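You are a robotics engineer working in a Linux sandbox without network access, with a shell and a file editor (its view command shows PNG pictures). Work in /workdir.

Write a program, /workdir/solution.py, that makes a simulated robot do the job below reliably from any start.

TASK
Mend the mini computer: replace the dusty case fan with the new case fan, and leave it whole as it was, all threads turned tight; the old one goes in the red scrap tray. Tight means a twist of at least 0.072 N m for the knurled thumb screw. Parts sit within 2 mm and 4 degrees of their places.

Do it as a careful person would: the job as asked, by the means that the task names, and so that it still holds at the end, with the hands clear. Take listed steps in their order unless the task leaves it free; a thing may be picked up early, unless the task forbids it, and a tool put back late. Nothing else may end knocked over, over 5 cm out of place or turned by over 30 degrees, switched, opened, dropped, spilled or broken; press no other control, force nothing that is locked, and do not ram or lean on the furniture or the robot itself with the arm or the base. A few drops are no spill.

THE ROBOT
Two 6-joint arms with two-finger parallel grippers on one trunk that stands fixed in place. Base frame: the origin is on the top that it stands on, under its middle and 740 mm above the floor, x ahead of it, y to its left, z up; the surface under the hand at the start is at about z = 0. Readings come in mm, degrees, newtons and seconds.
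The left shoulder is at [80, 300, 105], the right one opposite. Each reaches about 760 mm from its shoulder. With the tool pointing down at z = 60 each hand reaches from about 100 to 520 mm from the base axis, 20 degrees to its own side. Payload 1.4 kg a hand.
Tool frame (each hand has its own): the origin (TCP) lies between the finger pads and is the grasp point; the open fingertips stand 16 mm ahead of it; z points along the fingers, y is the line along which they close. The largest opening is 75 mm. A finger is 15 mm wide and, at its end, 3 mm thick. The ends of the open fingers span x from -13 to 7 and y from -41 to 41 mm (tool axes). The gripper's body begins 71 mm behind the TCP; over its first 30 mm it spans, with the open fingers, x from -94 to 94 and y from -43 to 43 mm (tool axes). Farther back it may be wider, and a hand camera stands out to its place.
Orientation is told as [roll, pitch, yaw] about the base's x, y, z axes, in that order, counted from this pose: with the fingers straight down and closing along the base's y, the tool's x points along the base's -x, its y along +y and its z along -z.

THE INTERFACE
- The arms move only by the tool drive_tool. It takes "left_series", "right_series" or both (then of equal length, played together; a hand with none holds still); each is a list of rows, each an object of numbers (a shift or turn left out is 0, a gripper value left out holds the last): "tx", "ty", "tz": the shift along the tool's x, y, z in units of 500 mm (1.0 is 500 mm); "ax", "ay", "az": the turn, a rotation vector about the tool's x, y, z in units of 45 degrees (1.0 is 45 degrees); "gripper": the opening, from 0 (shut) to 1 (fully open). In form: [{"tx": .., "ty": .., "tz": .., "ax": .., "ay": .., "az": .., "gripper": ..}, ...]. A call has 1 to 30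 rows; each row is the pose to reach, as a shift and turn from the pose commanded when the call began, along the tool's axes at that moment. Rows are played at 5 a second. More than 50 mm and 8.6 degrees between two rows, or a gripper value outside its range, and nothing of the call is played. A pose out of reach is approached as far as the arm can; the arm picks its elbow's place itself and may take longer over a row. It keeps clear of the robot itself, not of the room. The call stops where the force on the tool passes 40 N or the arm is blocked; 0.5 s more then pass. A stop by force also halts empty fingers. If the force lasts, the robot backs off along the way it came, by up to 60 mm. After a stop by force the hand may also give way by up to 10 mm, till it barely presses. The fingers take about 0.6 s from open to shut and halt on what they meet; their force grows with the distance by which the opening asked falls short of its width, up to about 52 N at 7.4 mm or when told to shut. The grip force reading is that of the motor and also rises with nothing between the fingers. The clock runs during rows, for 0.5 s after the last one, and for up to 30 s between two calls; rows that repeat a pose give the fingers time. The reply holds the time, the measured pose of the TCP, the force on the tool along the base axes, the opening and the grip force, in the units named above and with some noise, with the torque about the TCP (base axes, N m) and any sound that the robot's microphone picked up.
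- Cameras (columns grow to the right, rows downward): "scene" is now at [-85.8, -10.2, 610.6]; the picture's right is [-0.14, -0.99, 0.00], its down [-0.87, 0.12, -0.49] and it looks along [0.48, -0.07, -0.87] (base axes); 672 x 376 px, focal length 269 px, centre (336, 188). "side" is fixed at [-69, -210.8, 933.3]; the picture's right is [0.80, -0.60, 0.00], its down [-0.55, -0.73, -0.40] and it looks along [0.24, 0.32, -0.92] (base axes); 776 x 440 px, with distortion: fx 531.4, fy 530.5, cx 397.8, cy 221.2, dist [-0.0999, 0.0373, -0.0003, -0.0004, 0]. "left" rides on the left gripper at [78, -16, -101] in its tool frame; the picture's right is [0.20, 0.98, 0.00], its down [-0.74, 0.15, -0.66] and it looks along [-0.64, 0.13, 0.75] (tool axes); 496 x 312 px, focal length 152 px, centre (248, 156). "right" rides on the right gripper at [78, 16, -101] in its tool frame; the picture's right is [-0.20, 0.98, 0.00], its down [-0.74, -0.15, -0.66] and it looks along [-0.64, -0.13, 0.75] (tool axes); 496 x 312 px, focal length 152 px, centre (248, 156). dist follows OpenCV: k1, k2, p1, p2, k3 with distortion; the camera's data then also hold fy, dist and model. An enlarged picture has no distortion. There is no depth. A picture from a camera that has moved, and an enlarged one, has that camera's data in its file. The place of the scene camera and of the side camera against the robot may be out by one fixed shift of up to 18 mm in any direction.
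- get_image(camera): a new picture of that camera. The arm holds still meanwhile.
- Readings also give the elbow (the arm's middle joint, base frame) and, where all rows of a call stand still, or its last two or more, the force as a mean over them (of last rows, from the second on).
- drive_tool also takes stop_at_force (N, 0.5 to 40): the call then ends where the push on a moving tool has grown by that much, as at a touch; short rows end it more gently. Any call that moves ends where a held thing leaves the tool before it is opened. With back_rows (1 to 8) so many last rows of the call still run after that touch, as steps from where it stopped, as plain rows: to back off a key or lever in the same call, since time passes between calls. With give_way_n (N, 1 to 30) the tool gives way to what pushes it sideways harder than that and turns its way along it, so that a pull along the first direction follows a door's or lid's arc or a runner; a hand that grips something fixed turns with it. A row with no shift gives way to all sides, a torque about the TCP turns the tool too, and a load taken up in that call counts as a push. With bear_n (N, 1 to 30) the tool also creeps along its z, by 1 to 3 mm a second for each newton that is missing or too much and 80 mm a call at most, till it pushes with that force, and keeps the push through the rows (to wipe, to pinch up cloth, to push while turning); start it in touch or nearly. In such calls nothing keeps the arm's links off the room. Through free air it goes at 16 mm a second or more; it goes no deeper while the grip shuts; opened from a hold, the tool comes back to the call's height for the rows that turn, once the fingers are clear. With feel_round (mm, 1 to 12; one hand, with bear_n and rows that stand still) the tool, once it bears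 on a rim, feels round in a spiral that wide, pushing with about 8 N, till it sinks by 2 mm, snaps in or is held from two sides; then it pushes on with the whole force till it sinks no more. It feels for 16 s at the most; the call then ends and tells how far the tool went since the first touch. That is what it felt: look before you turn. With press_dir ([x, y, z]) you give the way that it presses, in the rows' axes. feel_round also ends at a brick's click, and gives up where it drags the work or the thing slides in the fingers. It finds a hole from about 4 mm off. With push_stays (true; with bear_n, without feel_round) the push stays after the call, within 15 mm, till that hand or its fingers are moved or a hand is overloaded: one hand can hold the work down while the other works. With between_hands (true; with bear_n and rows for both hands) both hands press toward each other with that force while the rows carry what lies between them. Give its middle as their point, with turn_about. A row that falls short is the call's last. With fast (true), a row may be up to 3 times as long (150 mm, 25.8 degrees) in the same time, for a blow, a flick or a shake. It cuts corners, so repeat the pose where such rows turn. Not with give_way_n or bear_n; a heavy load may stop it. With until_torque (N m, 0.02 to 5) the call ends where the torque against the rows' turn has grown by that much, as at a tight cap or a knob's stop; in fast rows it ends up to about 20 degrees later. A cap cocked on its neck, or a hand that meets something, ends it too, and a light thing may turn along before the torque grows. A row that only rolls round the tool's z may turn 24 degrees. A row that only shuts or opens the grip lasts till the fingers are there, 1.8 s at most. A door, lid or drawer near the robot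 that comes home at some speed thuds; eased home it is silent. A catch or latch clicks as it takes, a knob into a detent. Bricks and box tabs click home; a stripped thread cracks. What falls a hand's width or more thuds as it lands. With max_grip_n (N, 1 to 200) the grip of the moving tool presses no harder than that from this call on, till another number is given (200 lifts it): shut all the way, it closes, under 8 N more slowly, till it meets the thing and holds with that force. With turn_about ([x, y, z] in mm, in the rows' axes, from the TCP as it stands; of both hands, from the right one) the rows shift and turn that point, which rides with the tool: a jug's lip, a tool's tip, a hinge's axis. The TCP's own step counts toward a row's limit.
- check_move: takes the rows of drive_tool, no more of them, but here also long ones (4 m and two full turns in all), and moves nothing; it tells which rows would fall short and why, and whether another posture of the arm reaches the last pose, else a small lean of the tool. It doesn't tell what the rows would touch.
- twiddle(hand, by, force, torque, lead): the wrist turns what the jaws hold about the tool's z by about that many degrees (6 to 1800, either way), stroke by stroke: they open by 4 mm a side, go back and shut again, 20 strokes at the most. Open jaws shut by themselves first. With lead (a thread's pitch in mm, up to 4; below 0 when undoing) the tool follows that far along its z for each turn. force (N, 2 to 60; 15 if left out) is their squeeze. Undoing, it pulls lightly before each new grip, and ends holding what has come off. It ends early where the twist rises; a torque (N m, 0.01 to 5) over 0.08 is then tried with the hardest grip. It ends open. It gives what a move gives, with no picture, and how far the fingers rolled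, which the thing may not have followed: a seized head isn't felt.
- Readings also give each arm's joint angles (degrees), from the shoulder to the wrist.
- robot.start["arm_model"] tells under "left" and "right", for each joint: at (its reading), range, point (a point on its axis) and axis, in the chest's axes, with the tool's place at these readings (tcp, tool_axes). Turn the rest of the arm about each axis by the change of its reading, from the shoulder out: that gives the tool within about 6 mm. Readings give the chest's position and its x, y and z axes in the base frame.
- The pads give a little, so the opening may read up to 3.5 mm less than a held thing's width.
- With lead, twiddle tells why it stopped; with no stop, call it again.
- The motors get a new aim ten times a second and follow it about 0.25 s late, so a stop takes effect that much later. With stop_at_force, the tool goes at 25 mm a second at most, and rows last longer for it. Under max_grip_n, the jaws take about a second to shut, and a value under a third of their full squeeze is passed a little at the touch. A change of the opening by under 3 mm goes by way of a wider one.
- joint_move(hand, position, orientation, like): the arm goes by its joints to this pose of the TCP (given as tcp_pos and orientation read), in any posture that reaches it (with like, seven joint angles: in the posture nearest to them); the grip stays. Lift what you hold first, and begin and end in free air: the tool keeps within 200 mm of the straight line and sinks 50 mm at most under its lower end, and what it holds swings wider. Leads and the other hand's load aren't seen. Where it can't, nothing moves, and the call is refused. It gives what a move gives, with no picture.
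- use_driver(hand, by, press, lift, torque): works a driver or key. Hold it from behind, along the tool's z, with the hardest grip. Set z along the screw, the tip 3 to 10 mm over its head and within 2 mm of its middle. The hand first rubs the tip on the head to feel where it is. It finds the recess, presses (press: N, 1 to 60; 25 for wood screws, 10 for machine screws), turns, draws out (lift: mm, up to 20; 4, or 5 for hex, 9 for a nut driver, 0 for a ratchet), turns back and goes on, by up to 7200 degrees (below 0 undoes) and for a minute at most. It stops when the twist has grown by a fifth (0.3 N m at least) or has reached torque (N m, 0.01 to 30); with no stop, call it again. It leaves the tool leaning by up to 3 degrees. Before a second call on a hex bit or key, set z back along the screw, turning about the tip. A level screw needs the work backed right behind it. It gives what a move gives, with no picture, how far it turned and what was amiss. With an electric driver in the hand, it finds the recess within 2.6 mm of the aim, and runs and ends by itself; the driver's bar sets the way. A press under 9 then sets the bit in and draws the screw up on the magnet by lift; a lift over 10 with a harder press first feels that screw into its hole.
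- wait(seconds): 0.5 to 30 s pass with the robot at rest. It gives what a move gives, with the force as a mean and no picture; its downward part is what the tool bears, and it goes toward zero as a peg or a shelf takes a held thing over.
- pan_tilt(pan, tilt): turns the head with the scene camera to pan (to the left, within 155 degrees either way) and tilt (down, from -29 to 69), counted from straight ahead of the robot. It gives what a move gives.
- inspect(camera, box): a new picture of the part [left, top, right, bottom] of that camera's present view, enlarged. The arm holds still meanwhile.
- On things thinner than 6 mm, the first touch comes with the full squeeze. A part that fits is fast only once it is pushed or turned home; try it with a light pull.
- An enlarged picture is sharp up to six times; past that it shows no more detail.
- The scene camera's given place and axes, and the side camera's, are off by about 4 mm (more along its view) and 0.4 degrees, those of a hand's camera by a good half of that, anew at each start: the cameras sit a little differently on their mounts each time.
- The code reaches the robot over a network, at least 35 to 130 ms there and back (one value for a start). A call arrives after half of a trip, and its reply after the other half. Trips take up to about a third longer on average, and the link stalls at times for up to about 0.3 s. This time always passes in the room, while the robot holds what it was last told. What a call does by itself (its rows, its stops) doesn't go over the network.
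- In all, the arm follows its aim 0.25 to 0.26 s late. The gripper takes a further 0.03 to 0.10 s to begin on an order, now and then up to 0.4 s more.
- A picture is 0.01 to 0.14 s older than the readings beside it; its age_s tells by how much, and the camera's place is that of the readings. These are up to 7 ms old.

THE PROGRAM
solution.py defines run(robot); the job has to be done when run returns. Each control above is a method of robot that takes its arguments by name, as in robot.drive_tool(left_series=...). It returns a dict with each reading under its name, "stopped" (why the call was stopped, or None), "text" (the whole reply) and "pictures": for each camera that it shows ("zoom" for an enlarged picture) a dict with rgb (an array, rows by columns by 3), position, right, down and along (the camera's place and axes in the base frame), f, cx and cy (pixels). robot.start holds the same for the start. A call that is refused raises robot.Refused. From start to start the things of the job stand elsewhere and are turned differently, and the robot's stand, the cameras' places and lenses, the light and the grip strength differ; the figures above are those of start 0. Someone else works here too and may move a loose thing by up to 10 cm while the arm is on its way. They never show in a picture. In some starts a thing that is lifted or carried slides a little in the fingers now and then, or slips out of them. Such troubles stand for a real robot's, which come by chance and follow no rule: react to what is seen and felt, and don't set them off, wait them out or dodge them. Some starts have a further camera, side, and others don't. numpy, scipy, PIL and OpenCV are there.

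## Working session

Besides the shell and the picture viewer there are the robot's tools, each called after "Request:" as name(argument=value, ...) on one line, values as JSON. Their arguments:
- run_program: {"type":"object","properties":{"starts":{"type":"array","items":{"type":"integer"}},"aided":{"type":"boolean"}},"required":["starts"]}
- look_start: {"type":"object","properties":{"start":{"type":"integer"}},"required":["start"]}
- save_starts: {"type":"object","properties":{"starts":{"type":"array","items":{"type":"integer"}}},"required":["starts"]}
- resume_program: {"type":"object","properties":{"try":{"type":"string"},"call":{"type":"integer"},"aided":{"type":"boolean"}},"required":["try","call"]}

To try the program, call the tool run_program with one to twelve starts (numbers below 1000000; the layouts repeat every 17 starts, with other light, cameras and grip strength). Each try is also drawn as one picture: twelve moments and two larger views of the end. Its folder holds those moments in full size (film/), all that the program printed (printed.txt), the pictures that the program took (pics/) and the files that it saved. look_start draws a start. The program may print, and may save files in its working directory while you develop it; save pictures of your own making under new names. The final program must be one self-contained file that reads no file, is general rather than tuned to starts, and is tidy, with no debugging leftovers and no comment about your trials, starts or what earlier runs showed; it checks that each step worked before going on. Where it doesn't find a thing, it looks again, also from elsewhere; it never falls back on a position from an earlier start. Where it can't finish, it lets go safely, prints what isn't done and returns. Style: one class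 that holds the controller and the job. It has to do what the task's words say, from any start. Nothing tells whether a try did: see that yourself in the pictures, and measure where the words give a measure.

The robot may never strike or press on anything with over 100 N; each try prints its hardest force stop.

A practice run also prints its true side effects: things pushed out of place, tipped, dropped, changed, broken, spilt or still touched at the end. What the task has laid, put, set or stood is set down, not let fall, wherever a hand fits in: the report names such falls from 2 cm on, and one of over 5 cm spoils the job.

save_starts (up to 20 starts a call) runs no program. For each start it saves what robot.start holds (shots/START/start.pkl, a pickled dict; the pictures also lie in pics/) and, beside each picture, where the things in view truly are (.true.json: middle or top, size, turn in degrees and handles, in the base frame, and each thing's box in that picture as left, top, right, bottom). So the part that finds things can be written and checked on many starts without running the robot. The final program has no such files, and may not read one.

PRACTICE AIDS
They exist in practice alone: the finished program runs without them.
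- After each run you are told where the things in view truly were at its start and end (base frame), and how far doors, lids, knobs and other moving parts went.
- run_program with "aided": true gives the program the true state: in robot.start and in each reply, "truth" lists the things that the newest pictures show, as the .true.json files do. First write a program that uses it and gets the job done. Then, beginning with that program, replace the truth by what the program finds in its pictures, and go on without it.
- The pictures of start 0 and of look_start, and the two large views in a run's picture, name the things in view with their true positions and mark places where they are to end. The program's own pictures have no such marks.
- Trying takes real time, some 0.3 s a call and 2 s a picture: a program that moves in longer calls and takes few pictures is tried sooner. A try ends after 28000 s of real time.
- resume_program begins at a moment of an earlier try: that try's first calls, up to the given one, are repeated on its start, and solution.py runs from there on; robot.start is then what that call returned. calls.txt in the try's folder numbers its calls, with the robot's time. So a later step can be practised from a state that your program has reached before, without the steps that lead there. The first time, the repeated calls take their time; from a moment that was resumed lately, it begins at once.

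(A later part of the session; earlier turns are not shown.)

Request:
run_program(starts=[34,35,36,37,38,39,40,41,42,43,48,49], aided=true)

```text
start 34: the program ran to its end; ended at 1090 s after 763 calls; force stops 0; side effects: none; picture: runs/036_start34/film.png
truly, at the start (base frame, mm): new case fan middle [181.0, 214.0, 5.0], turned 88.0 degrees; mini computer lid middle [265.0, 30.0, 63.0], turned -90.0 degrees; knurled thumb screw middle [206.0, -29.0, 63.0], turned -90.0 degrees; scrap top [240.0, -170.0, 4.0], turned -90.0 degrees; green cross screwdriver middle [381.0, 385.0, 70.0], turned -90.0 degrees; netbook blower middle [288.0, 380.0, 4.0], turned -90.0 degrees; silver cross screw middle [200.0, 351.0, 18.0], turned -90.0 degrees; screwdriver foot middle [380.0, 385.0, 20.0], turned -90.0 degrees; silver cross screw middle [200.0, 379.0, 18.0], turned -90.0 degrees; screw rail middle [200.0, 365.0, 9.0], turned -90.0 degrees; silver cross screw middle [200.0, 407.0, 18.0], turned -90.0 degrees; flat netbook battery middle [290.0, 492.0, 17.0], turned 0.0 degrees; battery rest middle [290.0, 485.0, 6.0], turned 0.0 degrees; red scrap tray middle [240.0, -170.0, 15.0], turned -90.0 degrees; leaflet middle [476.0, 68.0, 133.0], turned -91.0 degrees; mini computer middle [265.0, 30.0, 29.0], turned -90.0 degrees
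truly, at the end (base frame, mm): new case fan middle [181.0, 214.0, 5.0], turned 88.0 degrees; orange air duct middle [121.0, 105.0, 5.0], turned -179.0 degrees; blue drive bridge middle [297.0, 222.0, 7.0], turned -89.0 degrees; mini computer lid middle [306.0, -355.0, 11.0], turned -89.0 degrees; knurled thumb screw middle [249.0, -416.0, 13.0], turned 97.0 degrees; dusty case fan middle [236.0, -82.0, 5.0], turned 92.0 degrees; scrap top [240.0, -171.0, 4.0], turned -90.0 degrees; nickel contact plate middle [167.0, -630.0, 15.0], turned -90.0 degrees; nickel contact plate middle [167.0, -670.0, 15.0], turned -90.0 degrees; nickel contact plate middle [167.0, -590.0, 15.0], turned -90.0 degrees; slotted parts block middle [182.0, -650.0, 7.0], turned -90.0 degrees; green guard board middle [222.0, -650.0, 15.0], turned -90.0 degrees; blue netbook middle [285.0, 700.0, 13.0], turned -90.0 degrees; silver cross screw middle [200.0, 407.0, 18.0], turned -90.0 degrees; black pack lid middle [345.0, -660.0, 14.0], turned -90.0 degrees; flat netbook battery middle [290.0, 492.0, 17.0], turned 0.0 degrees
Trouble: test drop dusty fan.
Trouble: the dusty fan is not where it was.
Trouble: the dusty fan is not where it was.
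Trouble: the dusty fan is not where it was.
Trouble: the dusty fan is not where it was.
Trouble: the dusty fan is not where it was.
Trouble: the dusty fan is not where it was.
Trouble: the dusty fan is not where it was.
Not done: put the dusty fan in the scrap tray; fit the new fan; fit the air duct; fit the drive bridge; fit the lid.

start 35: the program ran to its end; ended at 2357 s after 861 calls; force stops 0; side effects: none; picture: runs/036_start35/film.png
truly, at the start (base frame, mm): new case fan middle [159.0, 159.0, 5.0], turned -38.0 degrees; mini computer lid middle [265.0, 30.0, 63.0], turned -90.0 degrees; knurled thumb screw middle [206.0, -29.0, 63.0], turned -90.0 degrees; scrap top [240.0, -170.0, 4.0], turned -90.0 degrees; green cross screwdriver middle [381.0, 385.0, 70.0], turned -90.0 degrees; screwdriver foot middle [380.0, 385.0, 20.0], turned -90.0 degrees; netbook blower middle [288.0, 380.0, 4.0], turned -90.0 degrees; leaflet middle [480.0, 88.0, 133.0], turned -95.0 degrees; red scrap tray middle [240.0, -170.0, 15.0], turned -90.0 degrees; screw rail middle [200.0, 365.0, 9.0], turned -90.0 degrees; flat netbook battery middle [290.0, 492.0, 17.0], turned 0.0 degrees; battery rest middle [290.0, 485.0, 6.0], turned 0.0 degrees; mini computer middle [265.0, 30.0, 29.0], turned -90.0 degrees; black pack lid middle [345.0, -660.0, 14.0], turned -90.0 degrees; nickel contact plate middle [167.0, -590.0, 15.0], turned -90.0 degrees; green guard board middle [222.0, -650.0, 15.0], turned -90.0 degrees
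truly, at the end (base frame, mm): new case fan middle [247.0, 156.0, 5.0], turned -85.0 degrees; orange air duct middle [289.0, 219.0, 5.0], turned -89.0 degrees; blue drive bridge middle [134.0, -104.0, 7.0], turned -90.0 degrees; mini computer lid middle [309.0, -339.0, 11.0], turned -89.0 degrees; knurled thumb screw middle [249.0, -400.0, 13.0], turned 89.0 degrees; dusty case fan middle [241.0, -169.0, 9.0], turned -90.0 degrees; scrap top [240.0, -170.0, 4.0], turned -90.0 degrees; nickel contact plate middle [167.0, -630.0, 15.0], turned -90.0 degrees; nickel contact plate middle [167.0, -590.0, 15.0], turned -90.0 degrees; nickel contact plate middle [167.0, -670.0, 15.0], turned -90.0 degrees; slotted parts block middle [182.0, -650.0, 7.0], turned -90.0 degrees; green guard board middle [222.0, -650.0, 15.0], turned -90.0 degrees; blue netbook middle [285.0, 700.0, 13.0], turned -90.0 degrees; black pack lid middle [345.0, -660.0, 14.0], turned -90.0 degrees; flat netbook battery middle [290.0, 492.0, 17.0], turned 0.0 degrees; battery rest middle [290.0, 485.0, 6.0], turned 0.0 degrees
Trouble: test drop drive bridge.
Trouble: test drop air duct.
Trouble: test drop new fan.
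Trouble: the new fan cannot be found.
dev: gave up

start 36: the program ran to its end; ended at 3214 s after 1077 calls; force stops 0; side effects: none; picture: runs/036_start36/film.png
truly, at the start (base frame, mm): new case fan middle [231.0, 199.0, 5.0], turned -116.0 degrees; mini computer lid middle [265.0, 30.0, 63.0], turned -90.0 degrees; knurled thumb screw middle [206.0, -29.0, 63.0], turned -90.0 degrees; scrap top [238.0, -120.0, 4.0], turned -1.0 degrees; green cross screwdriver middle [381.0, 385.0, 70.0], turned -90.0 degrees; screwdriver foot middle [380.0, 385.0, 20.0], turned -90.0 degrees; netbook blower middle [288.0, 380.0, 4.0], turned -90.0 degrees; leaflet middle [477.0, 61.0, 133.0], turned -93.0 degrees; screw rail middle [200.0, 365.0, 9.0], turned -90.0 degrees; flat netbook battery middle [290.0, 492.0, 17.0], turned 0.0 degrees; battery rest middle [290.0, 485.0, 6.0], turned 0.0 degrees; red scrap tray middle [238.0, -120.0, 15.0], turned -1.0 degrees; mini computer middle [265.0, 30.0, 29.0], turned -90.0 degrees; black pack lid middle [345.0, -660.0, 14.0], turned -90.0 degrees; nickel contact plate middle [167.0, -590.0, 15.0], turned -90.0 degrees; green guard board middle [222.0, -650.0, 15.0], turned -90.0 degrees
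truly, at the end (base frame, mm): new case fan middle [242.0, 42.0, 25.0], turned -90.0 degrees; mini computer lid middle [265.0, 30.0, 63.0], turned -90.0 degrees; knurled thumb screw middle [206.0, -29.0, 67.0], turned 91.0 degrees; dusty case fan middle [239.0, -121.0, 9.0], turned 179.0 degrees; scrap top [238.0, -120.0, 4.0], turned -1.0 degrees; mini computer middle [265.0, 30.0, 29.0], turned -90.0 degrees; red scrap tray middle [238.0, -120.0, 15.0], turned -1.0 degrees; leaflet middle [477.0, 61.0, 133.0], turned -93.0 degrees; blue netbook middle [285.0, 700.0, 13.0], turned -90.0 degrees; flat netbook battery middle [290.0, 492.0, 17.0], turned 0.0 degrees; battery rest middle [290.0, 485.0, 6.0], turned 0.0 degrees; screw rail middle [200.0, 365.0, 9.0], turned -90.0 degrees; netbook blower middle [288.0, 380.0, 4.0], turned -90.0 degrees; green cross screwdriver middle [381.0, 385.0, 70.0], turned -90.0 degrees; screwdriver foot middle [380.0, 385.0, 20.0], turned -90.0 degrees
Trouble: test drop lid.
Trouble: test drop drive bridge.
Trouble: test drop dusty fan.
Trouble: test drop new fan.
Trouble: test drop drive bridge.
Trouble: test drop lid.
Done.

start 37: the program ran to its end; ended at 1296 s after 849 calls; force stops 0; side effects: none; picture: runs/036_start37/film.png
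truly, at the start (base frame, mm): new case fan middle [208.0, 189.0, 5.0], turned 86.0 degrees; mini computer lid middle [265.0, 30.0, 63.0], turned -90.0 degrees; knurled thumb screw middle [206.0, -29.0, 63.0], turned -90.0 degrees; scrap top [240.0, -170.0, 4.0], turned -90.0 degrees; green cross screwdriver middle [381.0, 385.0, 70.0], turned -90.0 degrees; screwdriver foot middle [380.0, 385.0, 20.0], turned -90.0 degrees; netbook blower middle [288.0, 380.0, 4.0], turned -90.0 degrees; red scrap tray middle [240.0, -170.0, 15.0], turned -90.0 degrees; screw rail middle [200.0, 365.0, 9.0], turned -90.0 degrees; flat netbook battery middle [290.0, 492.0, 17.0], turned 0.0 degrees; battery rest middle [290.0, 485.0, 6.0], turned 0.0 degrees; leaflet middle [485.0, 26.0, 133.0], turned -94.0 degrees; mini computer middle [265.0, 30.0, 29.0], turned -90.0 degrees; black pack lid middle [345.0, -660.0, 14.0], turned -90.0 degrees; nickel contact plate middle [167.0, -590.0, 15.0], turned -90.0 degrees; green guard board middle [222.0, -650.0, 15.0], turned -90.0 degrees
truly, at the end (base frame, mm): new case fan middle [243.0, 42.0, 25.0], turned 180.0 degrees; mini computer lid middle [265.0, 30.0, 63.0], turned -90.0 degrees; knurled thumb screw middle [206.0, -29.0, 67.0], turned 91.0 degrees; dusty case fan middle [239.0, -170.0, 9.0], turned -90.0 degrees; scrap top [240.0, -170.0, 4.0], turned -90.0 degrees; mini computer middle [265.0, 30.0, 29.0], turned -90.0 degrees; leaflet middle [485.0, 26.0, 133.0], turned -94.0 degrees; red scrap tray middle [240.0, -170.0, 15.0], turned -90.0 degrees; blue netbook middle [285.0, 700.0, 13.0], turned -90.0 degrees; flat netbook battery middle [290.0, 492.0, 17.0], turned 0.0 degrees; battery rest middle [290.0,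 485.0, 6.0], turned 0.0 degrees; screw rail middle [200.0, 365.0, 9.0], turned -90.0 degrees; netbook blower middle [288.0, 380.0, 4.0], turned -90.0 degrees; green cross screwdriver middle [381.0, 385.0, 70.0], turned -90.0 degrees; screwdriver foot middle [380.0, 385.0, 20.0], turned -90.0 degrees
Trouble: test drop new fan.
Trouble: test drop air duct.
Trouble: test drop lid.
Done.

start 38: the program ran to its end; ended at 1110 s after 712 calls; force stops 0; side effects: none; picture: runs/036_start38/film.png
truly, at the start (base frame, mm): new case fan middle [72.0, 106.0, 5.0], turned -40.0 degrees; mini computer lid middle [265.0, 30.0, 63.0], turned -90.0 degrees; knurled thumb screw middle [206.0, -29.0, 63.0], turned -90.0 degrees; scrap top [240.0, -170.0, 4.0], turned -90.0 degrees; green cross screwdriver middle [381.0, 385.0, 70.0], turned -90.0 degrees; screwdriver foot middle [380.0, 385.0, 20.0], turned -90.0 degrees; netbook blower middle [288.0, 380.0, 4.0], turned -90.0 degrees; red scrap tray middle [240.0, -170.0, 15.0], turned -90.0 degrees; screw rail middle [200.0, 365.0, 9.0], turned -90.0 degrees; flat netbook battery middle [290.0, 492.0, 17.0], turned 0.0 degrees; battery rest middle [290.0, 485.0, 6.0], turned 0.0 degrees; leaflet middle [465.0, -29.0, 133.0], turned -91.0 degrees; mini computer middle [265.0, 30.0, 29.0], turned -90.0 degrees; nickel contact plate middle [167.0, -590.0, 15.0], turned -90.0 degrees; nickel contact plate middle [167.0, -630.0, 15.0], turned -90.0 degrees; green guard board middle [222.0, -650.0, 15.0], turned -90.0 degrees
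truly, at the end (base frame, mm): new case fan middle [242.0, 42.0, 25.0], turned 0.0 degrees; mini computer lid middle [265.0, 30.0, 63.0], turned -90.0 degrees; knurled thumb screw middle [206.0, -29.0, 67.0], turned 88.0 degrees; dusty case fan middle [240.0, -170.0, 9.0], turned -90.0 degrees; scrap top [240.0, -170.0, 4.0], turned -90.0 degrees; mini computer middle [265.0, 30.0, 29.0], turned -90.0 degrees; leaflet middle [465.0, -29.0, 133.0], turned -91.0 degrees; nickel contact plate middle [167.0, -630.0, 15.0], turned -90.0 degrees; nickel contact plate middle [167.0, -670.0, 15.0], turned -90.0 degrees; nickel contact plate middle [167.0, -590.0, 15.0], turned -90.0 degrees; red scrap tray middle [240.0, -170.0, 15.0], turned -90.0 degrees; slotted parts block middle [182.0, -650.0, 7.0], turned -90.0 degrees; green guard board middle [222.0, -650.0, 15.0], turned -90.0 degrees; black pack lid middle [345.0, -660.0, 14.0], turned -90.0 degrees; screw rail middle [200.0, 365.0, 9.0], turned -90.0 degrees; netbook blower middle [288.0, 380.0, 4.0], turned -90.0 degrees
Trouble: test drop air duct.
Done.

start 39: the program ran to its end; ended at 1399 s after 966 calls; force stops 0; side effects: none; picture: runs/036_start39/film.png
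truly, at the start (base frame, mm): new case fan middle [129.0, 14.0, 5.0], turned 44.0 degrees; mini computer lid middle [265.0, -70.0, 63.0], turned -90.0 degrees; knurled thumb screw middle [206.0, -129.0, 63.0], turned -90.0 degrees; scrap top [240.0, -270.0, 4.0], turned -90.0 degrees; green cross screwdriver middle [381.0, 285.0, 70.0], turned -90.0 degrees; screwdriver foot middle [380.0, 285.0, 20.0], turned -90.0 degrees; red scrap tray middle [240.0, -270.0, 15.0], turned -90.0 degrees; netbook blower middle [288.0, 280.0, 4.0], turned -90.0 degrees; flat netbook battery middle [290.0, 392.0, 17.0], turned 0.0 degrees; screw rail middle [200.0, 265.0, 9.0], turned -90.0 degrees; leaflet middle [469.0, -98.0, 133.0], turned -88.0 degrees; mini computer middle [265.0, -70.0, 29.0], turned -90.0 degrees; leaflet middle [539.0, 600.0, 133.0], turned -90.0 degrees; blue netbook middle [285.0, 600.0, 13.0], turned -90.0 degrees; nickel contact plate middle [167.0, -690.0, 15.0], turned -90.0 degrees
truly, at the end (base frame, mm): new case fan middle [243.0, -58.0, 25.0], turned 180.0 degrees; mini computer lid middle [264.0, -70.0, 63.0], turned -90.0 degrees; knurled thumb screw middle [206.0, -129.0, 67.0], turned 78.0 degrees; dusty case fan middle [239.0, -269.0, 9.0], turned -90.0 degrees; scrap top [240.0, -270.0, 4.0], turned -90.0 degrees; mini computer middle [265.0, -70.0, 29.0], turned -90.0 degrees; leaflet middle [469.0, -98.0, 133.0], turned -88.0 degrees; red scrap tray middle [240.0, -270.0, 15.0], turned -90.0 degrees; blue netbook middle [285.0, 600.0, 13.0], turned -90.0 degrees; screw rail middle [200.0, 265.0, 9.0], turned -90.0 degrees; netbook blower middle [288.0, 280.0, 4.0], turned -90.0 degrees; green cross screwdriver middle [381.0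, 285.0, 70.0], turned -90.0 degrees; flat netbook battery middle [290.0, 392.0, 17.0], turned 0.0 degrees; battery rest middle [290.0, 385.0, 6.0], turned 0.0 degrees; screwdriver foot middle [380.0, 285.0, 20.0], turned -90.0 degrees
Trouble: the fingers did not get the new fan.
Trouble: the computer is not where it was.
Trouble: test drop air duct.
Trouble: test drop lid.
Done.

start 40: the program ran to its end; ended at 5620 s after 1435 calls; force stops 0; side effects: none; picture: runs/036_start40/film.png
truly, at the start (base frame, mm): new case fan middle [233.0, 140.0, 5.0], turned -137.0 degrees; mini computer lid middle [265.0, -20.0, 63.0], turned -90.0 degrees; knurled thumb screw middle [206.0, -79.0, 63.0], turned -90.0 degrees; scrap top [240.0, -220.0, 4.0], turned -90.0 degrees; green cross screwdriver middle [381.0, 335.0, 70.0], turned -90.0 degrees; netbook blower middle [288.0, 330.0, 4.0], turned -90.0 degrees; screwdriver foot middle [380.0, 335.0, 20.0], turned -90.0 degrees; silver cross screw middle [200.0, 329.0, 18.0], turned -90.0 degrees; red scrap tray middle [240.0, -220.0, 15.0], turned -90.0 degrees; screw rail middle [200.0, 315.0, 9.0], turned -90.0 degrees; silver cross screw middle [200.0, 357.0, 18.0], turned -90.0 degrees; flat netbook battery middle [290.0, 442.0, 17.0], turned 0.0 degrees; leaflet middle [464.0, -39.0, 133.0], turned -89.0 degrees; mini computer middle [265.0, -20.0, 29.0], turned -90.0 degrees; blue netbook middle [285.0, 650.0, 13.0], turned -90.0 degrees; nickel contact plate middle [167.0, -640.0, 15.0], turned -90.0 degrees
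truly, at the end (base frame, mm): new case fan middle [243.0, -8.0, 25.0], turned 180.0 degrees; orange air duct middle [274.0, -7.0, 35.0], turned -90.0 degrees; blue drive bridge middle [253.0, -21.0, 49.0], turned -90.0 degrees; mini computer lid middle [305.0, -190.0, 32.0], turned -86.0 degrees; knurled thumb screw middle [419.0, -410.0, 8.0], turned 152.0 degrees; dusty case fan middle [241.0, -220.0, 9.0], turned -90.0 degrees; scrap top [240.0, -220.0, 4.0], turned -90.0 degrees; nickel contact plate middle [167.0, -640.0, 15.0], turned -90.0 degrees; nickel contact plate middle [167.0, -680.0, 15.0], turned -90.0 degrees; nickel contact plate middle [167.0, -720.0, 15.0], turned -90.0 degrees; slotted parts block middle [182.0, -700.0, 7.0], turned -90.0 degrees; green guard board middle [222.0, -700.0, 15.0], turned -90.0 degrees; blue netbook middle [285.0, 650.0, 13.0], turned -90.0 degrees; flat netbook battery middle [290.0, 442.0, 17.0], turned 0.0 degrees; black pack lid middle [345.0, -710.0, 14.0], turned -90.0 degrees; silver cross screw middle [200.0, 357.0, 18.0], turned -90.0 degrees
Trouble: test drop lid.
Trouble: something is in the way under the drive bridge.
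Trouble: test drop new fan.
Trouble: test drop lid.
Trouble: the lid does not go on.
Trouble: the lid does not go on.
Trouble: the lid is not where it was.
Trouble: the right arm did not arrive: stopped in row 14 (right hand): the held thing left the tool; the commanded pose is now the measured one.
Trouble: the lid cannot be found.
dev: gave up

start 41: the program ran to its end; ended at 3171 s after 612 calls; force stops 0; side effects: none; picture: runs/036_start41/film.png
truly, at the start (base frame, mm): new case fan middle [24.0, 137.0, 5.0], turned 52.0 degrees; mini computer lid middle [265.0, 130.0, 63.0], turned -90.0 degrees; knurled thumb screw middle [206.0, 71.0, 63.0], turned -90.0 degrees; scrap top [240.0, -70.0, 4.0], turned -90.0 degrees; green cross screwdriver middle [381.0, 485.0, 70.0], turned -90.0 degrees; leaflet middle [471.0, -30.0, 133.0], turned -85.0 degrees; screwdriver foot middle [380.0, 485.0, 20.0], turned -90.0 degrees; mini computer middle [265.0, 130.0, 29.0], turned -90.0 degrees; netbook blower middle [288.0, 480.0, 4.0], turned -90.0 degrees; red scrap tray middle [240.0, -70.0, 15.0], turned -90.0 degrees; screw rail middle [200.0, 465.0, 9.0], turned -90.0 degrees; flat netbook battery middle [290.0, 592.0, 17.0], turned 0.0 degrees; battery rest middle [290.0, 585.0, 6.0], turned 0.0 degrees; black pack lid middle [345.0, -560.0, 14.0], turned -90.0 degrees; nickel contact plate middle [167.0, -490.0, 15.0], turned -90.0 degrees; green guard board middle [222.0, -550.0, 15.0], turned -90.0 degrees
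truly, at the end (base frame, mm): new case fan middle [24.0, 137.0, 5.0], turned 52.0 degrees; orange air duct middle [369.0, 213.0, 39.0], turned -40.0 degrees; blue drive bridge middle [119.0, 103.0, 7.0], turned -93.0 degrees; mini computer lid middle [325.0, 335.0, 11.0], turned -92.0 degrees; knurled thumb screw middle [262.0, 280.0, 13.0], turned 81.0 degrees; dusty case fan middle [243.0, 142.0, 25.0], turned -89.0 degrees; scrap top [240.0, -70.0, 4.0], turned -90.0 degrees; nickel contact plate middle [167.0, -570.0, 15.0], turned -90.0 degrees; nickel contact plate middle [167.0, -530.0, 15.0], turned -90.0 degrees; slotted parts block middle [182.0, -550.0, 7.0], turned -90.0 degrees; nickel contact plate middle [167.0, -490.0, 15.0], turned -90.0 degrees; flat netbook battery middle [290.0, 592.0, 17.0], turned 0.0 degrees; screw rail middle [200.0, 465.0, 9.0], turned -90.0 degrees; green guard board middle [222.0, -550.0, 15.0], turned -90.0 degrees; battery rest middle [290.0, 585.0, 6.0], turned 0.0 degrees; netbook blower middle [288.0, 480.0, 4.0], turned -90.0 degrees
Trouble: the left arm did not arrive: it fell short.
Trouble: test drop drive bridge.
Trouble: test drop air duct.
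Trouble: no hand can take the air duct to its place.
Trouble: no hand can take the air duct to its place.
Trouble: no hand can take the air duct to its place.
Trouble: no hand can take the air duct to its place.
Trouble: no hand can take the air duct to its place.
Trouble: no hand can take the air duct to its place.
Trouble: no hand can take the air duct to its place.
Not done: take out the air duct; put the dusty fan in the scrap tray; fit the new fan; fit the air duct; fit the drive bridge; fit the lid.

start 42: the program ran to its end; ended at 1632 s after 906 calls; force stops 0; side effects: none; picture: runs/036_start42/film.png
truly, at the start (base frame, mm): new case fan middle [111.0, 14.0, 5.0], turned 134.0 degrees; mini computer lid middle [265.0, 80.0, 63.0], turned -90.0 degrees; knurled thumb screw middle [206.0, 21.0, 63.0], turned -90.0 degrees; scrap top [240.0, -120.0, 4.0], turned -90.0 degrees; green cross screwdriver middle [381.0, 435.0, 70.0], turned -90.0 degrees; silver cross screw middle [200.0, 373.0, 18.0], turned -90.0 degrees; netbook blower middle [288.0, 430.0, 4.0], turned -90.0 degrees; silver cross screw middle [200.0, 401.0, 18.0], turned -90.0 degrees; screwdriver foot middle [380.0, 435.0, 20.0], turned -90.0 degrees; screw rail middle [200.0, 415.0, 9.0], turned -90.0 degrees; silver cross screw middle [200.0, 429.0, 18.0], turned -90.0 degrees; silver cross screw middle [200.0, 457.0, 18.0], turned -90.0 degrees; mini computer middle [265.0, 80.0, 29.0], turned -90.0 degrees; flat netbook battery middle [290.0, 542.0, 17.0], turned 0.0 degrees; red scrap tray middle [240.0, -120.0, 15.0], turned -90.0 degrees; battery rest middle [290.0, 535.0, 6.0], turned 0.0 degrees
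truly, at the end (base frame, mm): new case fan middle [243.0, 92.0, 25.0], turned -180.0 degrees; mini computer lid middle [265.0, 80.0, 63.0], turned -90.0 degrees; knurled thumb screw middle [206.0, 20.0, 67.0], turned 90.0 degrees; dusty case fan middle [238.0, -118.0, 9.0], turned -90.0 degrees; scrap top [239.0, -119.0, 4.0], turned -90.0 degrees; mini computer middle [265.0, 80.0, 29.0], turned -90.0 degrees; leaflet middle [481.0, 34.0, 133.0], turned -88.0 degrees; red scrap tray middle [239.0, -119.0, 15.0], turned -90.0 degrees; silver cross screw middle [200.0, 457.0, 18.0], turned -90.0 degrees; silver cross screw middle [200.0, 429.0, 18.0], turned -90.0 degrees; flat netbook battery middle [290.0, 542.0, 17.0], turned 0.0 degrees; battery rest middle [290.0, 535.0, 6.0], turned 0.0 degrees; blue netbook middle [285.0, 750.0, 13.0], turned -90.0 degrees; screw rail middle [200.0, 415.0, 9.0], turned -90.0 degrees; silver cross screw middle [200.0, 401.0, 18.0], turned -90.0 degrees; silver cross screw middle [200.0, 373.0, 18.0], turned -90.0 degrees
Trouble: test drop lid.
Trouble: test drop new fan.
Trouble: test drop air duct.
Trouble: the right arm did not arrive: stopped in row 8 (right hand): the held thing left the tool; the commanded pose is now the measured one.
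Done.

start 43: the program ran to its end; ended at 1084 s after 714 calls; force stops 0; side effects: none; picture: runs/036_start43/film.png
truly, at the start (base frame, mm): new case fan middle [204.0, 158.0, 5.0], turned -32.0 degrees; mini computer lid middle [265.0, 30.0, 63.0], turned -90.0 degrees; knurled thumb screw middle [206.0, -29.0, 63.0], turned -90.0 degrees; scrap top [240.0, -170.0, 4.0], turned -90.0 degrees; green cross screwdriver middle [381.0, 385.0, 70.0], turned -90.0 degrees; screwdriver foot middle [380.0, 385.0, 20.0], turned -90.0 degrees; netbook blower middle [288.0, 380.0, 4.0], turned -90.0 degrees; red scrap tray middle [240.0, -170.0, 15.0], turned -90.0 degrees; screw rail middle [200.0, 365.0, 9.0], turned -90.0 degrees; flat netbook battery middle [290.0, 492.0, 17.0], turned 0.0 degrees; battery rest middle [290.0, 485.0, 6.0], turned 0.0 degrees; leaflet middle [466.0, -4.0, 133.0], turned -86.0 degrees; mini computer middle [265.0, 30.0, 29.0], turned -90.0 degrees; black pack lid middle [345.0, -660.0, 14.0], turned -90.0 degrees; nickel contact plate middle [167.0, -590.0, 15.0], turned -90.0 degrees; green guard board middle [222.0, -650.0, 15.0], turned -90.0 degrees
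truly, at the end (base frame, mm): new case fan middle [243.0, 42.0, 25.0], turned 90.0 degrees; mini computer lid middle [265.0, 30.0, 63.0], turned -90.0 degrees; knurled thumb screw middle [206.0, -29.0, 67.0], turned 91.0 degrees; dusty case fan middle [241.0, -169.0, 9.0], turned -90.0 degrees; scrap top [240.0, -170.0, 4.0], turned -90.0 degrees; mini computer middle [265.0, 30.0, 29.0], turned -90.0 degrees; leaflet middle [466.0, -4.0, 133.0], turned -86.0 degrees; red scrap tray middle [240.0, -170.0, 15.0], turned -90.0 degrees; blue netbook middle [285.0, 700.0, 13.0], turned -90.0 degrees; flat netbook battery middle [290.0, 492.0, 17.0], turned 0.0 degrees; battery rest middle [290.0, 485.0, 6.0], turned 0.0 degrees; screw rail middle [200.0, 365.0, 9.0], turned -90.0 degrees; netbook blower middle [288.0, 380.0, 4.0], turned -90.0 degrees; green cross screwdriver middle [381.0, 385.0, 70.0], turned -90.0 degrees; screwdriver foot middle [380.0, 385.0, 20.0], turned -90.0 degrees
Done.

start 48: the program ran to its end; ended at 1450 s after 901 calls; force stops 0; side effects: none; picture: runs/036_start48/film.png
truly, at the start (base frame, mm): new case fan middle [143.0, 201.0, 5.0], turned 112.0 degrees; mini computer lid middle [215.0, -20.0, 63.0], turned -90.0 degrees; knurled thumb screw middle [156.0, -79.0, 63.0], turned -90.0 degrees; scrap top [190.0, -220.0, 4.0], turned -90.0 degrees; green cross screwdriver middle [331.0, 335.0, 70.0], turned -90.0 degrees; screwdriver foot middle [330.0, 335.0, 20.0], turned -90.0 degrees; red scrap tray middle [190.0, -220.0, 15.0], turned -90.0 degrees; netbook blower middle [238.0, 330.0, 4.0], turned -90.0 degrees; flat netbook battery middle [240.0, 442.0, 17.0], turned 0.0 degrees; leaflet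 middle [410.0, -73.0, 133.0], turned -89.0 degrees; screw rail middle [150.0, 315.0, 9.0], turned -90.0 degrees; mini computer middle [215.0, -20.0, 29.0], turned -90.0 degrees; leaflet middle [489.0, 650.0, 133.0], turned -90.0 degrees; blue netbook middle [235.0, 650.0, 13.0], turned -90.0 degrees; nickel contact plate middle [117.0, -640.0, 15.0], turned -90.0 degrees; black pack lid middle [295.0, -710.0, 14.0], turned -90.0 degrees
truly, at the end (base frame, mm): new case fan middle [193.0, -9.0, 25.0], turned 90.0 degrees; mini computer lid middle [214.0, -20.0, 63.0], turned -90.0 degrees; knurled thumb screw middle [156.0, -79.0, 67.0], turned 96.0 degrees; dusty case fan middle [187.0, -220.0, 9.0], turned -90.0 degrees; scrap top [190.0, -220.0, 4.0], turned -90.0 degrees; mini computer middle [215.0, -20.0, 29.0], turned -90.0 degrees; leaflet middle [410.0, -73.0, 133.0], turned -89.0 degrees; red scrap tray middle [190.0, -220.0, 15.0], turned -90.0 degrees; blue netbook middle [235.0, 650.0, 13.0], turned -90.0 degrees; flat netbook battery middle [240.0, 442.0, 17.0], turned 0.0 degrees; screw rail middle [150.0, 315.0, 9.0], turned -90.0 degrees; netbook blower middle [238.0, 330.0, 4.0], turned -90.0 degrees; green cross screwdriver middle [331.0, 335.0, 70.0], turned -90.0 degrees; screwdriver foot middle [330.0, 335.0, 20.0], turned -90.0 degrees; leaflet middle [489.0, 650.0, 133.0], turned -90.0 degrees
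Trouble: test drop drive bridge.
Trouble: test drop new fan.
Trouble: test drop air duct.
Done.

start 49: the program ran to its end; ended at 1028 s after 710 calls; force stops 4, the hardest at 60 N; side effects: none; picture: runs/036_start49/film.png
truly, at the start (base frame, mm): new case fan middle [166.0, 122.0, 5.0], turned -142.0 degrees; mini computer lid middle [215.0, -20.0, 63.0], turned -90.0 degrees; knurled thumb screw middle [156.0, -79.0, 63.0], turned -90.0 degrees; scrap top [165.0, -176.0, 4.0], turned 91.0 degrees; green cross screwdriver middle [331.0, 335.0, 70.0], turned -90.0 degrees; screwdriver foot middle [330.0, 335.0, 20.0], turned -90.0 degrees; netbook blower middle [238.0, 330.0, 4.0], turned -90.0 degrees; red scrap tray middle [165.0, -176.0, 15.0], turned 91.0 degrees; flat netbook battery middle [240.0, 442.0, 17.0], turned 0.0 degrees; leaflet middle [427.0, -64.0, 133.0], turned -88.0 degrees; screw rail middle [150.0, 315.0, 9.0], turned -90.0 degrees; mini computer middle [215.0, -20.0, 29.0], turned -90.0 degrees; leaflet middle [489.0, 650.0, 133.0], turned -90.0 degrees; blue netbook middle [235.0, 650.0, 13.0], turned -90.0 degrees; nickel contact plate middle [117.0, -640.0, 15.0], turned -90.0 degrees; black pack lid middle [295.0, -710.0, 14.0], turned -90.0 degrees
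truly, at the end (base frame, mm): new case fan middle [166.0, 122.0, 5.0], turned -142.0 degrees; orange air duct middle [-8.0, -132.0, 5.0], turned 91.0 degrees; blue drive bridge middle [246.0, 206.0, 7.0], turned 1.0 degrees; mini computer lid middle [270.0, -385.0, 11.0], turned -89.0 degrees; knurled thumb screw middle [210.0, -445.0, 13.0], turned 91.0 degrees; dusty case fan middle [194.0, -52.0, 22.0], turned 128.0 degrees; scrap top [165.0, -176.0, 4.0], turned 91.0 degrees; nickel contact plate middle [117.0, -640.0, 15.0], turned -90.0 degrees; nickel contact plate middle [117.0, -680.0, 15.0], turned -90.0 degrees; nickel contact plate middle [117.0, -720.0, 15.0], turned -90.0 degrees; slotted parts block middle [132.0, -700.0, 7.0], turned -90.0 degrees; green guard board middle [172.0, -700.0, 15.0], turned -90.0 degrees; blue netbook middle [235.0, 650.0, 13.0], turned -90.0 degrees; black pack lid middle [295.0, -710.0, 14.0], turned -90.0 degrees; flat netbook battery middle [240.0, 442.0, 17.0], turned 0.0 degrees; screw rail middle [150.0, 315.0, 9.0], turned -90.0 degrees
Trouble: test drop dusty fan.
Trouble: the fingers did not get the dusty fan.
Trouble: the right arm did not arrive: stopped in row 6 (right hand): the force on the tool passed its limit at 50 N (the readings are from after the stop); the commanded pose is now the measured one.
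Trouble: the right arm did not arrive: stopped in row 7 (right hand): the force on the tool passed its limit at 44 N (the readings are from after the stop); the commanded pose is now the measured one.
Trouble: the fingers did not get the dusty fan.
Trouble: the left arm did not arrive: it fell short.
Trouble: the right arm did not arrive: stopped in row 6 (right hand): the force on the tool passed its limit at 60 N (the readings are from after the stop); the commanded pose is now the measured one.
Trouble: the right arm did not arrive: stopped in row 3 (right hand): the force on the tool passed its limit at 43 N (the readings are from after the stop); the commanded pose is now the measured one.
Not done: put the dusty fan in the scrap tray; fit the new fan; fit the air duct; fit the drive bridge; fit the lid.
```

```bash
cd /workdir; for d in runs/036_*; do echo "== $d"; grep -A1 "DROPPED\|RAISED.*left the tool" $d/log.txt | grep -v "^--" | awk '/DROPPED|left the tool/ {w=$0; n=($4=="lid")?"lid":($5=="fan"?substr($4,1,5):substr($5,1,5)); if(/left the tool/) n="REAL"; next} {match($0,n"[^;]*"); s=substr($0,RSTART,RLENGTH); if(n=="REAL") s=$0; if(n=="lid"){match($0,/screw[^;]*/); s=s" "substr($0,RSTART,RLENGTH)}; print "  ",$1, s}'; grep MOVED $d/log.txt; done
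```

```text
== runs/036_start34
   398 dusty[236, -82, 5]y92t180
== runs/036_start35
   261 bridg[263, 68, 58]y-89t12
   361 duct[273, 42, 35]y-90
   562 new[247, 156, 5]y-85t180
== runs/036_start36
   197 lid[289, -55, 62]y-91t18 screw[229, -114, 49]y89t42
   422 bridg[265, 24, 53]y-89t21
   588 dusty[243, 42, 25]y-90
   712 new[236, 194, 5]y-117
   890 bridg[136, 49, 7]y-89
   992 lid[312, -277, 11]y-90 screw[251, -336, 13]y91t20
== runs/036_start37
   453 new[219, 185, 5]y85
   587 duct[122, 91, 5]y180
   770 lid[297, -350, 11]y-91 screw[239, -407, 13]y90t20
== runs/036_start38
   508 duct[313, -197, 26]y-90t22
== runs/036_start39
   690 duct[248, -15, 63]y-92
   868 lid[280, -314, 36]y-89t6 screw[223, -375, 37]y79t6
== runs/036_start40
   197 lid[301, -262, 33]y-92t17 screw[419, -410, 8]y152t90
   540 new[233, 139, 5]y-136
   785 lid[280, -56, 65]y-97t3 screw[419, -410, 8]y152t90
 999   1503   MOVED leaflet [464.0, -39.0, 133.0] [467.0, -38.0, 133.0]
== runs/036_start41
   294 bridg[254, 129, 49]y-89
   393 duct[369, 213, 39]y-40t41
== runs/036_start42
   196 lid[296, -185, 33]y-92t16 screw[238, -245, 25]y68t48
   504 new[191, 60, 63]y161
   677 duct[297, 271, 13]y-96t18
   828  828   1504   TRUTH new[243, 92, 25]y-180; duct[274, 91, 35]y-90; bridg[252, 80, 49]y-90; lid[291, -306, 11]y180; screw[235, -249, 13]y3t30; dusty[238, -118, 9]y-90; tray[239, -119, 15]y-90
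== runs/036_start43
== runs/036_start48
   268 bridg[214, 99, 7]y15
   513 new[171, 113, 19]y102
   683 duct[189, -38, 50]y-93t16
== runs/036_start49
   401 dusty[186, -37, 24]y125t162
```

```bash
cd /workdir && nproc; for d in runs/036_* runs/034_start2[14]; do echo -n "$d "; awk '$3=="fit" {t=$NF; sub(/s/,"",t); if(/r110/) {a+=t; n++} else b+=t} END {print "search",a,n,"other",b}' $d/log.txt; done; ls -la --time-style=full-iso runs/036_start*/log.txt | awk '{print $7,$9}'; grep -h "SEARCH\|r20 \|RAISED\|STEP" runs/036_start36/log.txt | cut -c1-120 | head -70
```

```text
2
runs/036_start34 search 51.8 31 other 84.6
runs/036_start35 search 1123.3 906 other 268.8
runs/036_start36 search 1754.5 438 other 212.9
runs/036_start37 search 66.4 31 other 124.3
runs/036_start38 search 63.7 25 other 97.3
runs/036_start39 search 115.6 64 other 135.4
runs/036_start40 search 3803.8 976 other 352.8
runs/036_start41 search 2287.4 589 other 120.4
runs/036_start42 search 312.9 187 other 158.9
runs/036_start43 search 41.3 24 other 105.1
runs/036_start48 search 204.1 136 other 136.7
runs/036_start49 search 38.2 22 other 80.8
runs/034_start21 search 33.6 18 other 113.6
runs/034_start24 search 69.4 21 other 102.3
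11:44:05.797535623 runs/036_start34/log.txt
12:39:09.549387255 runs/036_start35/log.txt
13:02:43.009323778 runs/036_start36/log.txt
11:51:58.477514395 runs/036_start37/log.txt
11:47:43.849525831 runs/036_start38/log.txt
11:55:37.813504545 runs/036_start39/log.txt
13:55:25.325181762 runs/036_start40/log.txt
13:05:55.937315114 runs/036_start41/log.txt
12:05:49.997477053 runs/036_start42/log.txt
11:45:35.469531596 runs/036_start43/log.txt
11:59:13.609494854 runs/036_start48/log.txt
11:42:13.929540647 runs/036_start49/log.txt
   0      0  STEP 0 find the things
  14     38   SEARCH lid 
  17     38    fit 17 scene lid r20 share 0.95 hits 430/648 (269.0,27.4,56.7 y-90.2 t0.4) d [-0.4  0.   0.8  0.1  0.   0
  17     38    fit 17 scene computer r20 share 0.46 hits 194/420 (258.2,27.6,22.9 y-90.3 t1.0) d [-11.2   0.2 -33.   -0.
  18     38   SEARCH scrap tray 
  21     38    fit 21 scene scrap tray r20 share 0.84 hits 99/236 (249.1,-128.8,-11.5 y90.6 t6.1) d [ 24.3 -19.2 -59.4 -
  21     38  SEARCH new fan 
  24     38   fit 24 scene new fan r20 share 0.55 hits 98/180 (281.3,25.5,44.0 y-0.2 t0.8) d [-7.4  0.8 10.1  0.4  2.   
  24     38   fit 24 scene dusty fan r20 share 0.56 hits 106/188 (281.2,25.5,44.1 y-0.2 t0.8) d [-7.4  0.8 10.3  0.4  2.
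  26     38   fit 26 scene new fan r20 share 0.19 hits 35/272 (14.1,33.2,19.7 y9.3 t25.0) d [ 20.7   1.1  -7.  -15.7  -2
  26     38   fit 26 scene dusty fan r20 share 0.17 hits 33/280 (-8.7,31.1,19.8 y10.6 t13.8) d [-2.1 -0.9 -6.9 -3.5  6.5
  28     38   fit 28 scene new fan r20 share 0.31 hits 55/272 (294.5,-159.4,-13.4 y6.3 t18.0) d [  7.4  -4.1 -11.5  12. 
  28     38   fit 28 scene dusty fan r20 share 0.30 hits 56/280 (284.1,-152.1,7.8 y-5.0 t17.0) d [-3.   3.2  9.7 -4.2 16
  30     38   fit 30 scene new fan r20 share 0.98 hits 176/272 (237.0,195.4,-2.3 y-26.7 t0.2) d [-0.4 -0.1  0.9  0.3 -0.
  30     38   fit 30 scene dusty fan r20 share 0.86 hits 162/280 (236.9,195.3,-2.3 y-26.7 t0.2) d [-0.5 -0.2  0.9  0.3 -
  55    174  STEP 1 undo the thumb screw
 162    474  STEP 2 take off the lid
 197    514   RAISED set_aside RuntimeError('test drop lid')
 204    529    SEARCH lid 
 207    529     fit 207 scene lid r20 share 0.30 hits 135/648 (401.3,-68.4,52.4 y76.8 t10.0) d [-0.4  0.2 -0.1 -0.3 -0.5
 207    529     fit 207 scene computer r20 share 0.33 hits 134/420 (411.7,-75.4,33.3 y76.8 t9.3) d [ 10.   -6.8 -19.3   
 209    529     fit 209 scene lid r20 share 0.27 hits 120/648 (206.8,10.2,28.7 y81.5 t40.7) d [18.1  3.7 -2.2  1.8  0.2 
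 209    529     fit 209 scene computer r20 share 0.23 hits 83/420 (174.4,8.3,19.9 y80.9 t41.7) d [-14.2   1.8 -11.    1.
 211    529     fit 211 scene lid r20 share 0.18 hits 81/648 (227.4,-399.9,25.1 y111.3 t47.9) d [  4.5  -6.8  -9.1 -12.3
 211    529     fit 211 scene computer r20 share 0.22 hits 91/420 (237.5,-401.2,9.2 y110.6 t37.4) d [ 14.6  -8.2 -25.   
 213    529     fit 213 scene lid r20 share 0.44 hits 200/648 (300.0,32.5,7.6 y-0.6 t5.6) d [ 2.3  0.8 -2.7  0.1 -0.3 -0
 213    529     fit 213 scene computer r20 share 0.70 hits 294/420 (272.4,29.2,0.6 y0.2 t0.3) d [-25.3  -2.6  -9.7   1.4
 215    529     fit 215 scene lid r20 share 0.44 hits 199/648 (513.9,-85.2,41.3 y74.3 t29.5) d [-6.  13.1  6.   0.7  0.3
 215    529     fit 215 scene computer r20 share 0.35 hits 147/420 (505.9,-97.8,25.6 y73.8 t27.3) d [-14.1   0.6  -9.7  
 217    529     fit 217 scene lid r20 share 0.25 hits 114/648 (112.7,-283.5,-20.2 y89.4 t6.3) d [  3.8  -9.7 -19.2  -3.4
 217    529     fit 217 scene computer r20 share 0.23 hits 98/420 (104.8,-249.2,-12.5 y89.9 t9.4) d [ -4.1  24.7 -11.5  
 219    529     fit 219 scene lid r20 share 0.28 hits 126/648 (268.0,34.1,16.3 y-179.0 t14.4) d [ 29.6   4.1 -18.4  -1.5
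 219    529     fit 219 scene computer r20 share 0.37 hits 128/420 (259.1,22.8,1.2 y-178.1 t10.6) d [ 20.7  -7.2 -33.5  
 221    529     fit 221 scene lid r20 share 0.45 hits 202/648 (544.5,-322.7,32.9 y-0.1 t41.2) d [ 2.7  0.9 -2.3  0.1  0.
 221    529     fit 221 scene computer r20 share 0.10 hits 44/420 (525.2,-336.9,29.4 y2.4 t41.6) d [-16.6 -13.4  -5.8   
 223    529     fit 223 scene lid r20 share 0.38 hits 171/648 (552.8,-8.1,10.3 y-87.7 t28.4) d [ 11.1   0.8 -10.2  -0.3 
 223    529     fit 223 scene computer r20 share 0.35 hits 146/420 (513.4,-6.4,22.4 y-87.5 t27.7) d [-28.3   2.5   1.9  
 225    529     fit 225 scene lid r20 share 0.35 hits 99/648 (342.6,-548.6,48.7 y-1.5 t2.4) d [ 0.6 -9.8 -4.2 -4.6  2.2 
 225    529     fit 225 scene computer r20 share 0.23 hits 57/420 (328.3,-533.4,43.7 y2.7 t4.2) d [-13.8   5.4  -9.3   0
 227    529     fit 227 scene lid r20 share 0.30 hits 134/648 (259.4,363.8,35.1 y-177.8 t5.5) d [ 3.2 -0.6 -6.2  0.3  0.
 227    529     fit 227 scene computer r20 share 0.28 hits 117/420 (232.9,369.9,21.5 y-176.3 t8.9) d [-23.3   5.5 -19.7 
 229    529     fit 229 scene lid r20 share 0.30 hits 137/648 (225.7,-540.4,6.8 y-160.1 t30.7) d [  9.5  17.1 -18.6  21.
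 229    529     fit 229 scene computer r20 share 0.20 hits 50/420 (214.4,-520.6,23.8 y-165.4 t16.6) d [-1.8 36.9 -1.6  7
 231    529     fit 231 scene lid r20 share 0.30 hits 136/648 (110.1,310.8,-2.0 y179.8 t9.5) d [-0.3 -0.9  1.4  0.2 -0. 
 231    529     fit 231 scene computer r20 share 0.24 hits 100/420 (110.8,300.8,-30.5 y179.2 t9.0) d [  0.4 -10.8 -27.2 
 233    529     fit 233 scene lid r20 share 0.28 hits 125/648 (519.1,-400.7,35.5 y63.1 t31.1) d [-4.3  2.3  2.7  0.2 -0.
 233    529     fit 233 scene computer r20 share 0.14 hits 57/420 (486.1,-383.9,38.8 y51.3 t32.6) d [-37.3  19.2   6.   
 235    529     fit 235 scene lid r20 share 0.39 hits 177/648 (581.6,246.3,2.1 y13.1 t31.3) d [ 13.9   5.7 -12.   -0.3  
 235    529     fit 235 scene computer r20 share 0.36 hits 106/420 (581.9,247.1,21.9 y20.1 t32.6) d [14.2  6.5  7.9  3.8
 239   1006     fit 239 left lid r20 share 0.28 hits 77/648 (588.2,127.4,36.0 y102.1 t29.4) d [-0.9 -1.2  0.   0.   0.6 
 239   1006     fit 239 left computer r20 share 0.17 hits 43/420 (586.1,170.7,18.9 y109.5 t25.8) d [ -3.   42.2 -17.   1
 241   1006     fit 241 left lid r20 share 0.30 hits 110/648 (457.1,181.6,32.8 y76.8 t24.5) d [ 5.6 -2.3  1.4  2.2  1.9 
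 241   1006     fit 241 left computer r20 share 0.34 hits 86/420 (443.0,182.1,22.9 y78.2 t27.4) d [-8.5 -1.7 -8.5  0.7 -
 243   1006     fit 243 left lid r20 share 0.30 hits 111/648 (459.5,182.4,36.2 y77.7 t33.4) d [ 6.7 -2.   2.5  0.1 -0.6 
 243   1006     fit 243 left computer r20 share 0.35 hits 87/420 (449.8,178.7,18.7 y78.4 t30.2) d [ -3.   -5.6 -14.9   3
 247   1102     fit 247 left lid r20 share 0.39 hits 175/648 (280.2,-3.1,-17.9 y0.8 t7.9) d [ -0.1  -7.4 -18.1   2.7  -0
 247   1102     fit 247 left computer r20 share 0.59 hits 222/420 (274.4,34.2,-6.2 y0.4 t2.6) d [-5.8 29.8 -6.5 -2.7  0.
 249   1102     fit 249 left lid r20 share 0.30 hits 82/648 (219.3,-126.3,34.9 y-79.7 t28.6) d [ 0.1 -0.6  0.3 -0.   0. 
 249   1102     fit 249 left computer r20 share 0.07 hits 18/420 (210.5,-130.4,36.8 y-85.0 t27.4) d [-8.6 -4.7  2.3 -1.9
 251   1102     fit 251 left lid r20 share 0.23 hits 85/648 (415.2,-342.4,38.8 y31.7 t29.3) d [-14.9   4.5   3.7  -0.5  
 251   1102     fit 251 left computer r20 share 0.21 hits 54/420 (396.2,-338.4,13.2 y38.4 t29.6) d [-33.9   8.4 -22.    
 253   1102     fit 253 left lid r20 share 0.43 hits 194/648 (277.2,21.4,37.4 y0.3 t0.4) d [-0.2  0.7  1.  -0.   0.1 -0.
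 253   1102     fit 253 left computer r20 share 0.49 hits 204/420 (272.6,32.1,11.1 y-0.0 t4.1) d [ -4.9  11.4 -25.4  -4.
 255   1102     fit 255 left lid r20 share 0.31 hits 83/648 (482.0,-105.0,36.2 y38.2 t27.5) d [-4.4  0.2  1.6 -1.1 -1.2 
 255   1102     fit 255 left computer r20 share 0.21 hits 54/420 (450.3,-102.8,15.3 y33.2 t34.0) d [-36.1   2.3 -19.3   
 257   1102     fit 257 left lid r20 share 0.23 hits 70/648 (423.0,-423.5,53.0 y177.9 t1.5) d [-0.4 -0.2  0.1  0.7 -0.4 
 257   1102     fit 257 left computer r20 share 0.04 hits 9/420 (395.2,-429.9,46.6 y-176.6 t7.4) d [-28.1  -6.5  -6.3  -
 259   1102     fit 259 left lid r20 share 0.35 hits 101/648 (461.4,80.3,31.0 y165.9 t20.9) d [ 7.9 -1.9  0.5 -2.   4.1 
 259   1102     fit 259 left computer r20 share 0.32 hits 100/420 (445.8,82.0,22.8 y166.9 t23.5) d [-7.7 -0.2 -7.7  1.4 
 261   1102     fit 261 left lid r20 share 0.33 hits 151/648 (501.8,208.2,-11.4 y-29.1 t45.8) d [ 49.7   3.5 -51.6  -0.7
```

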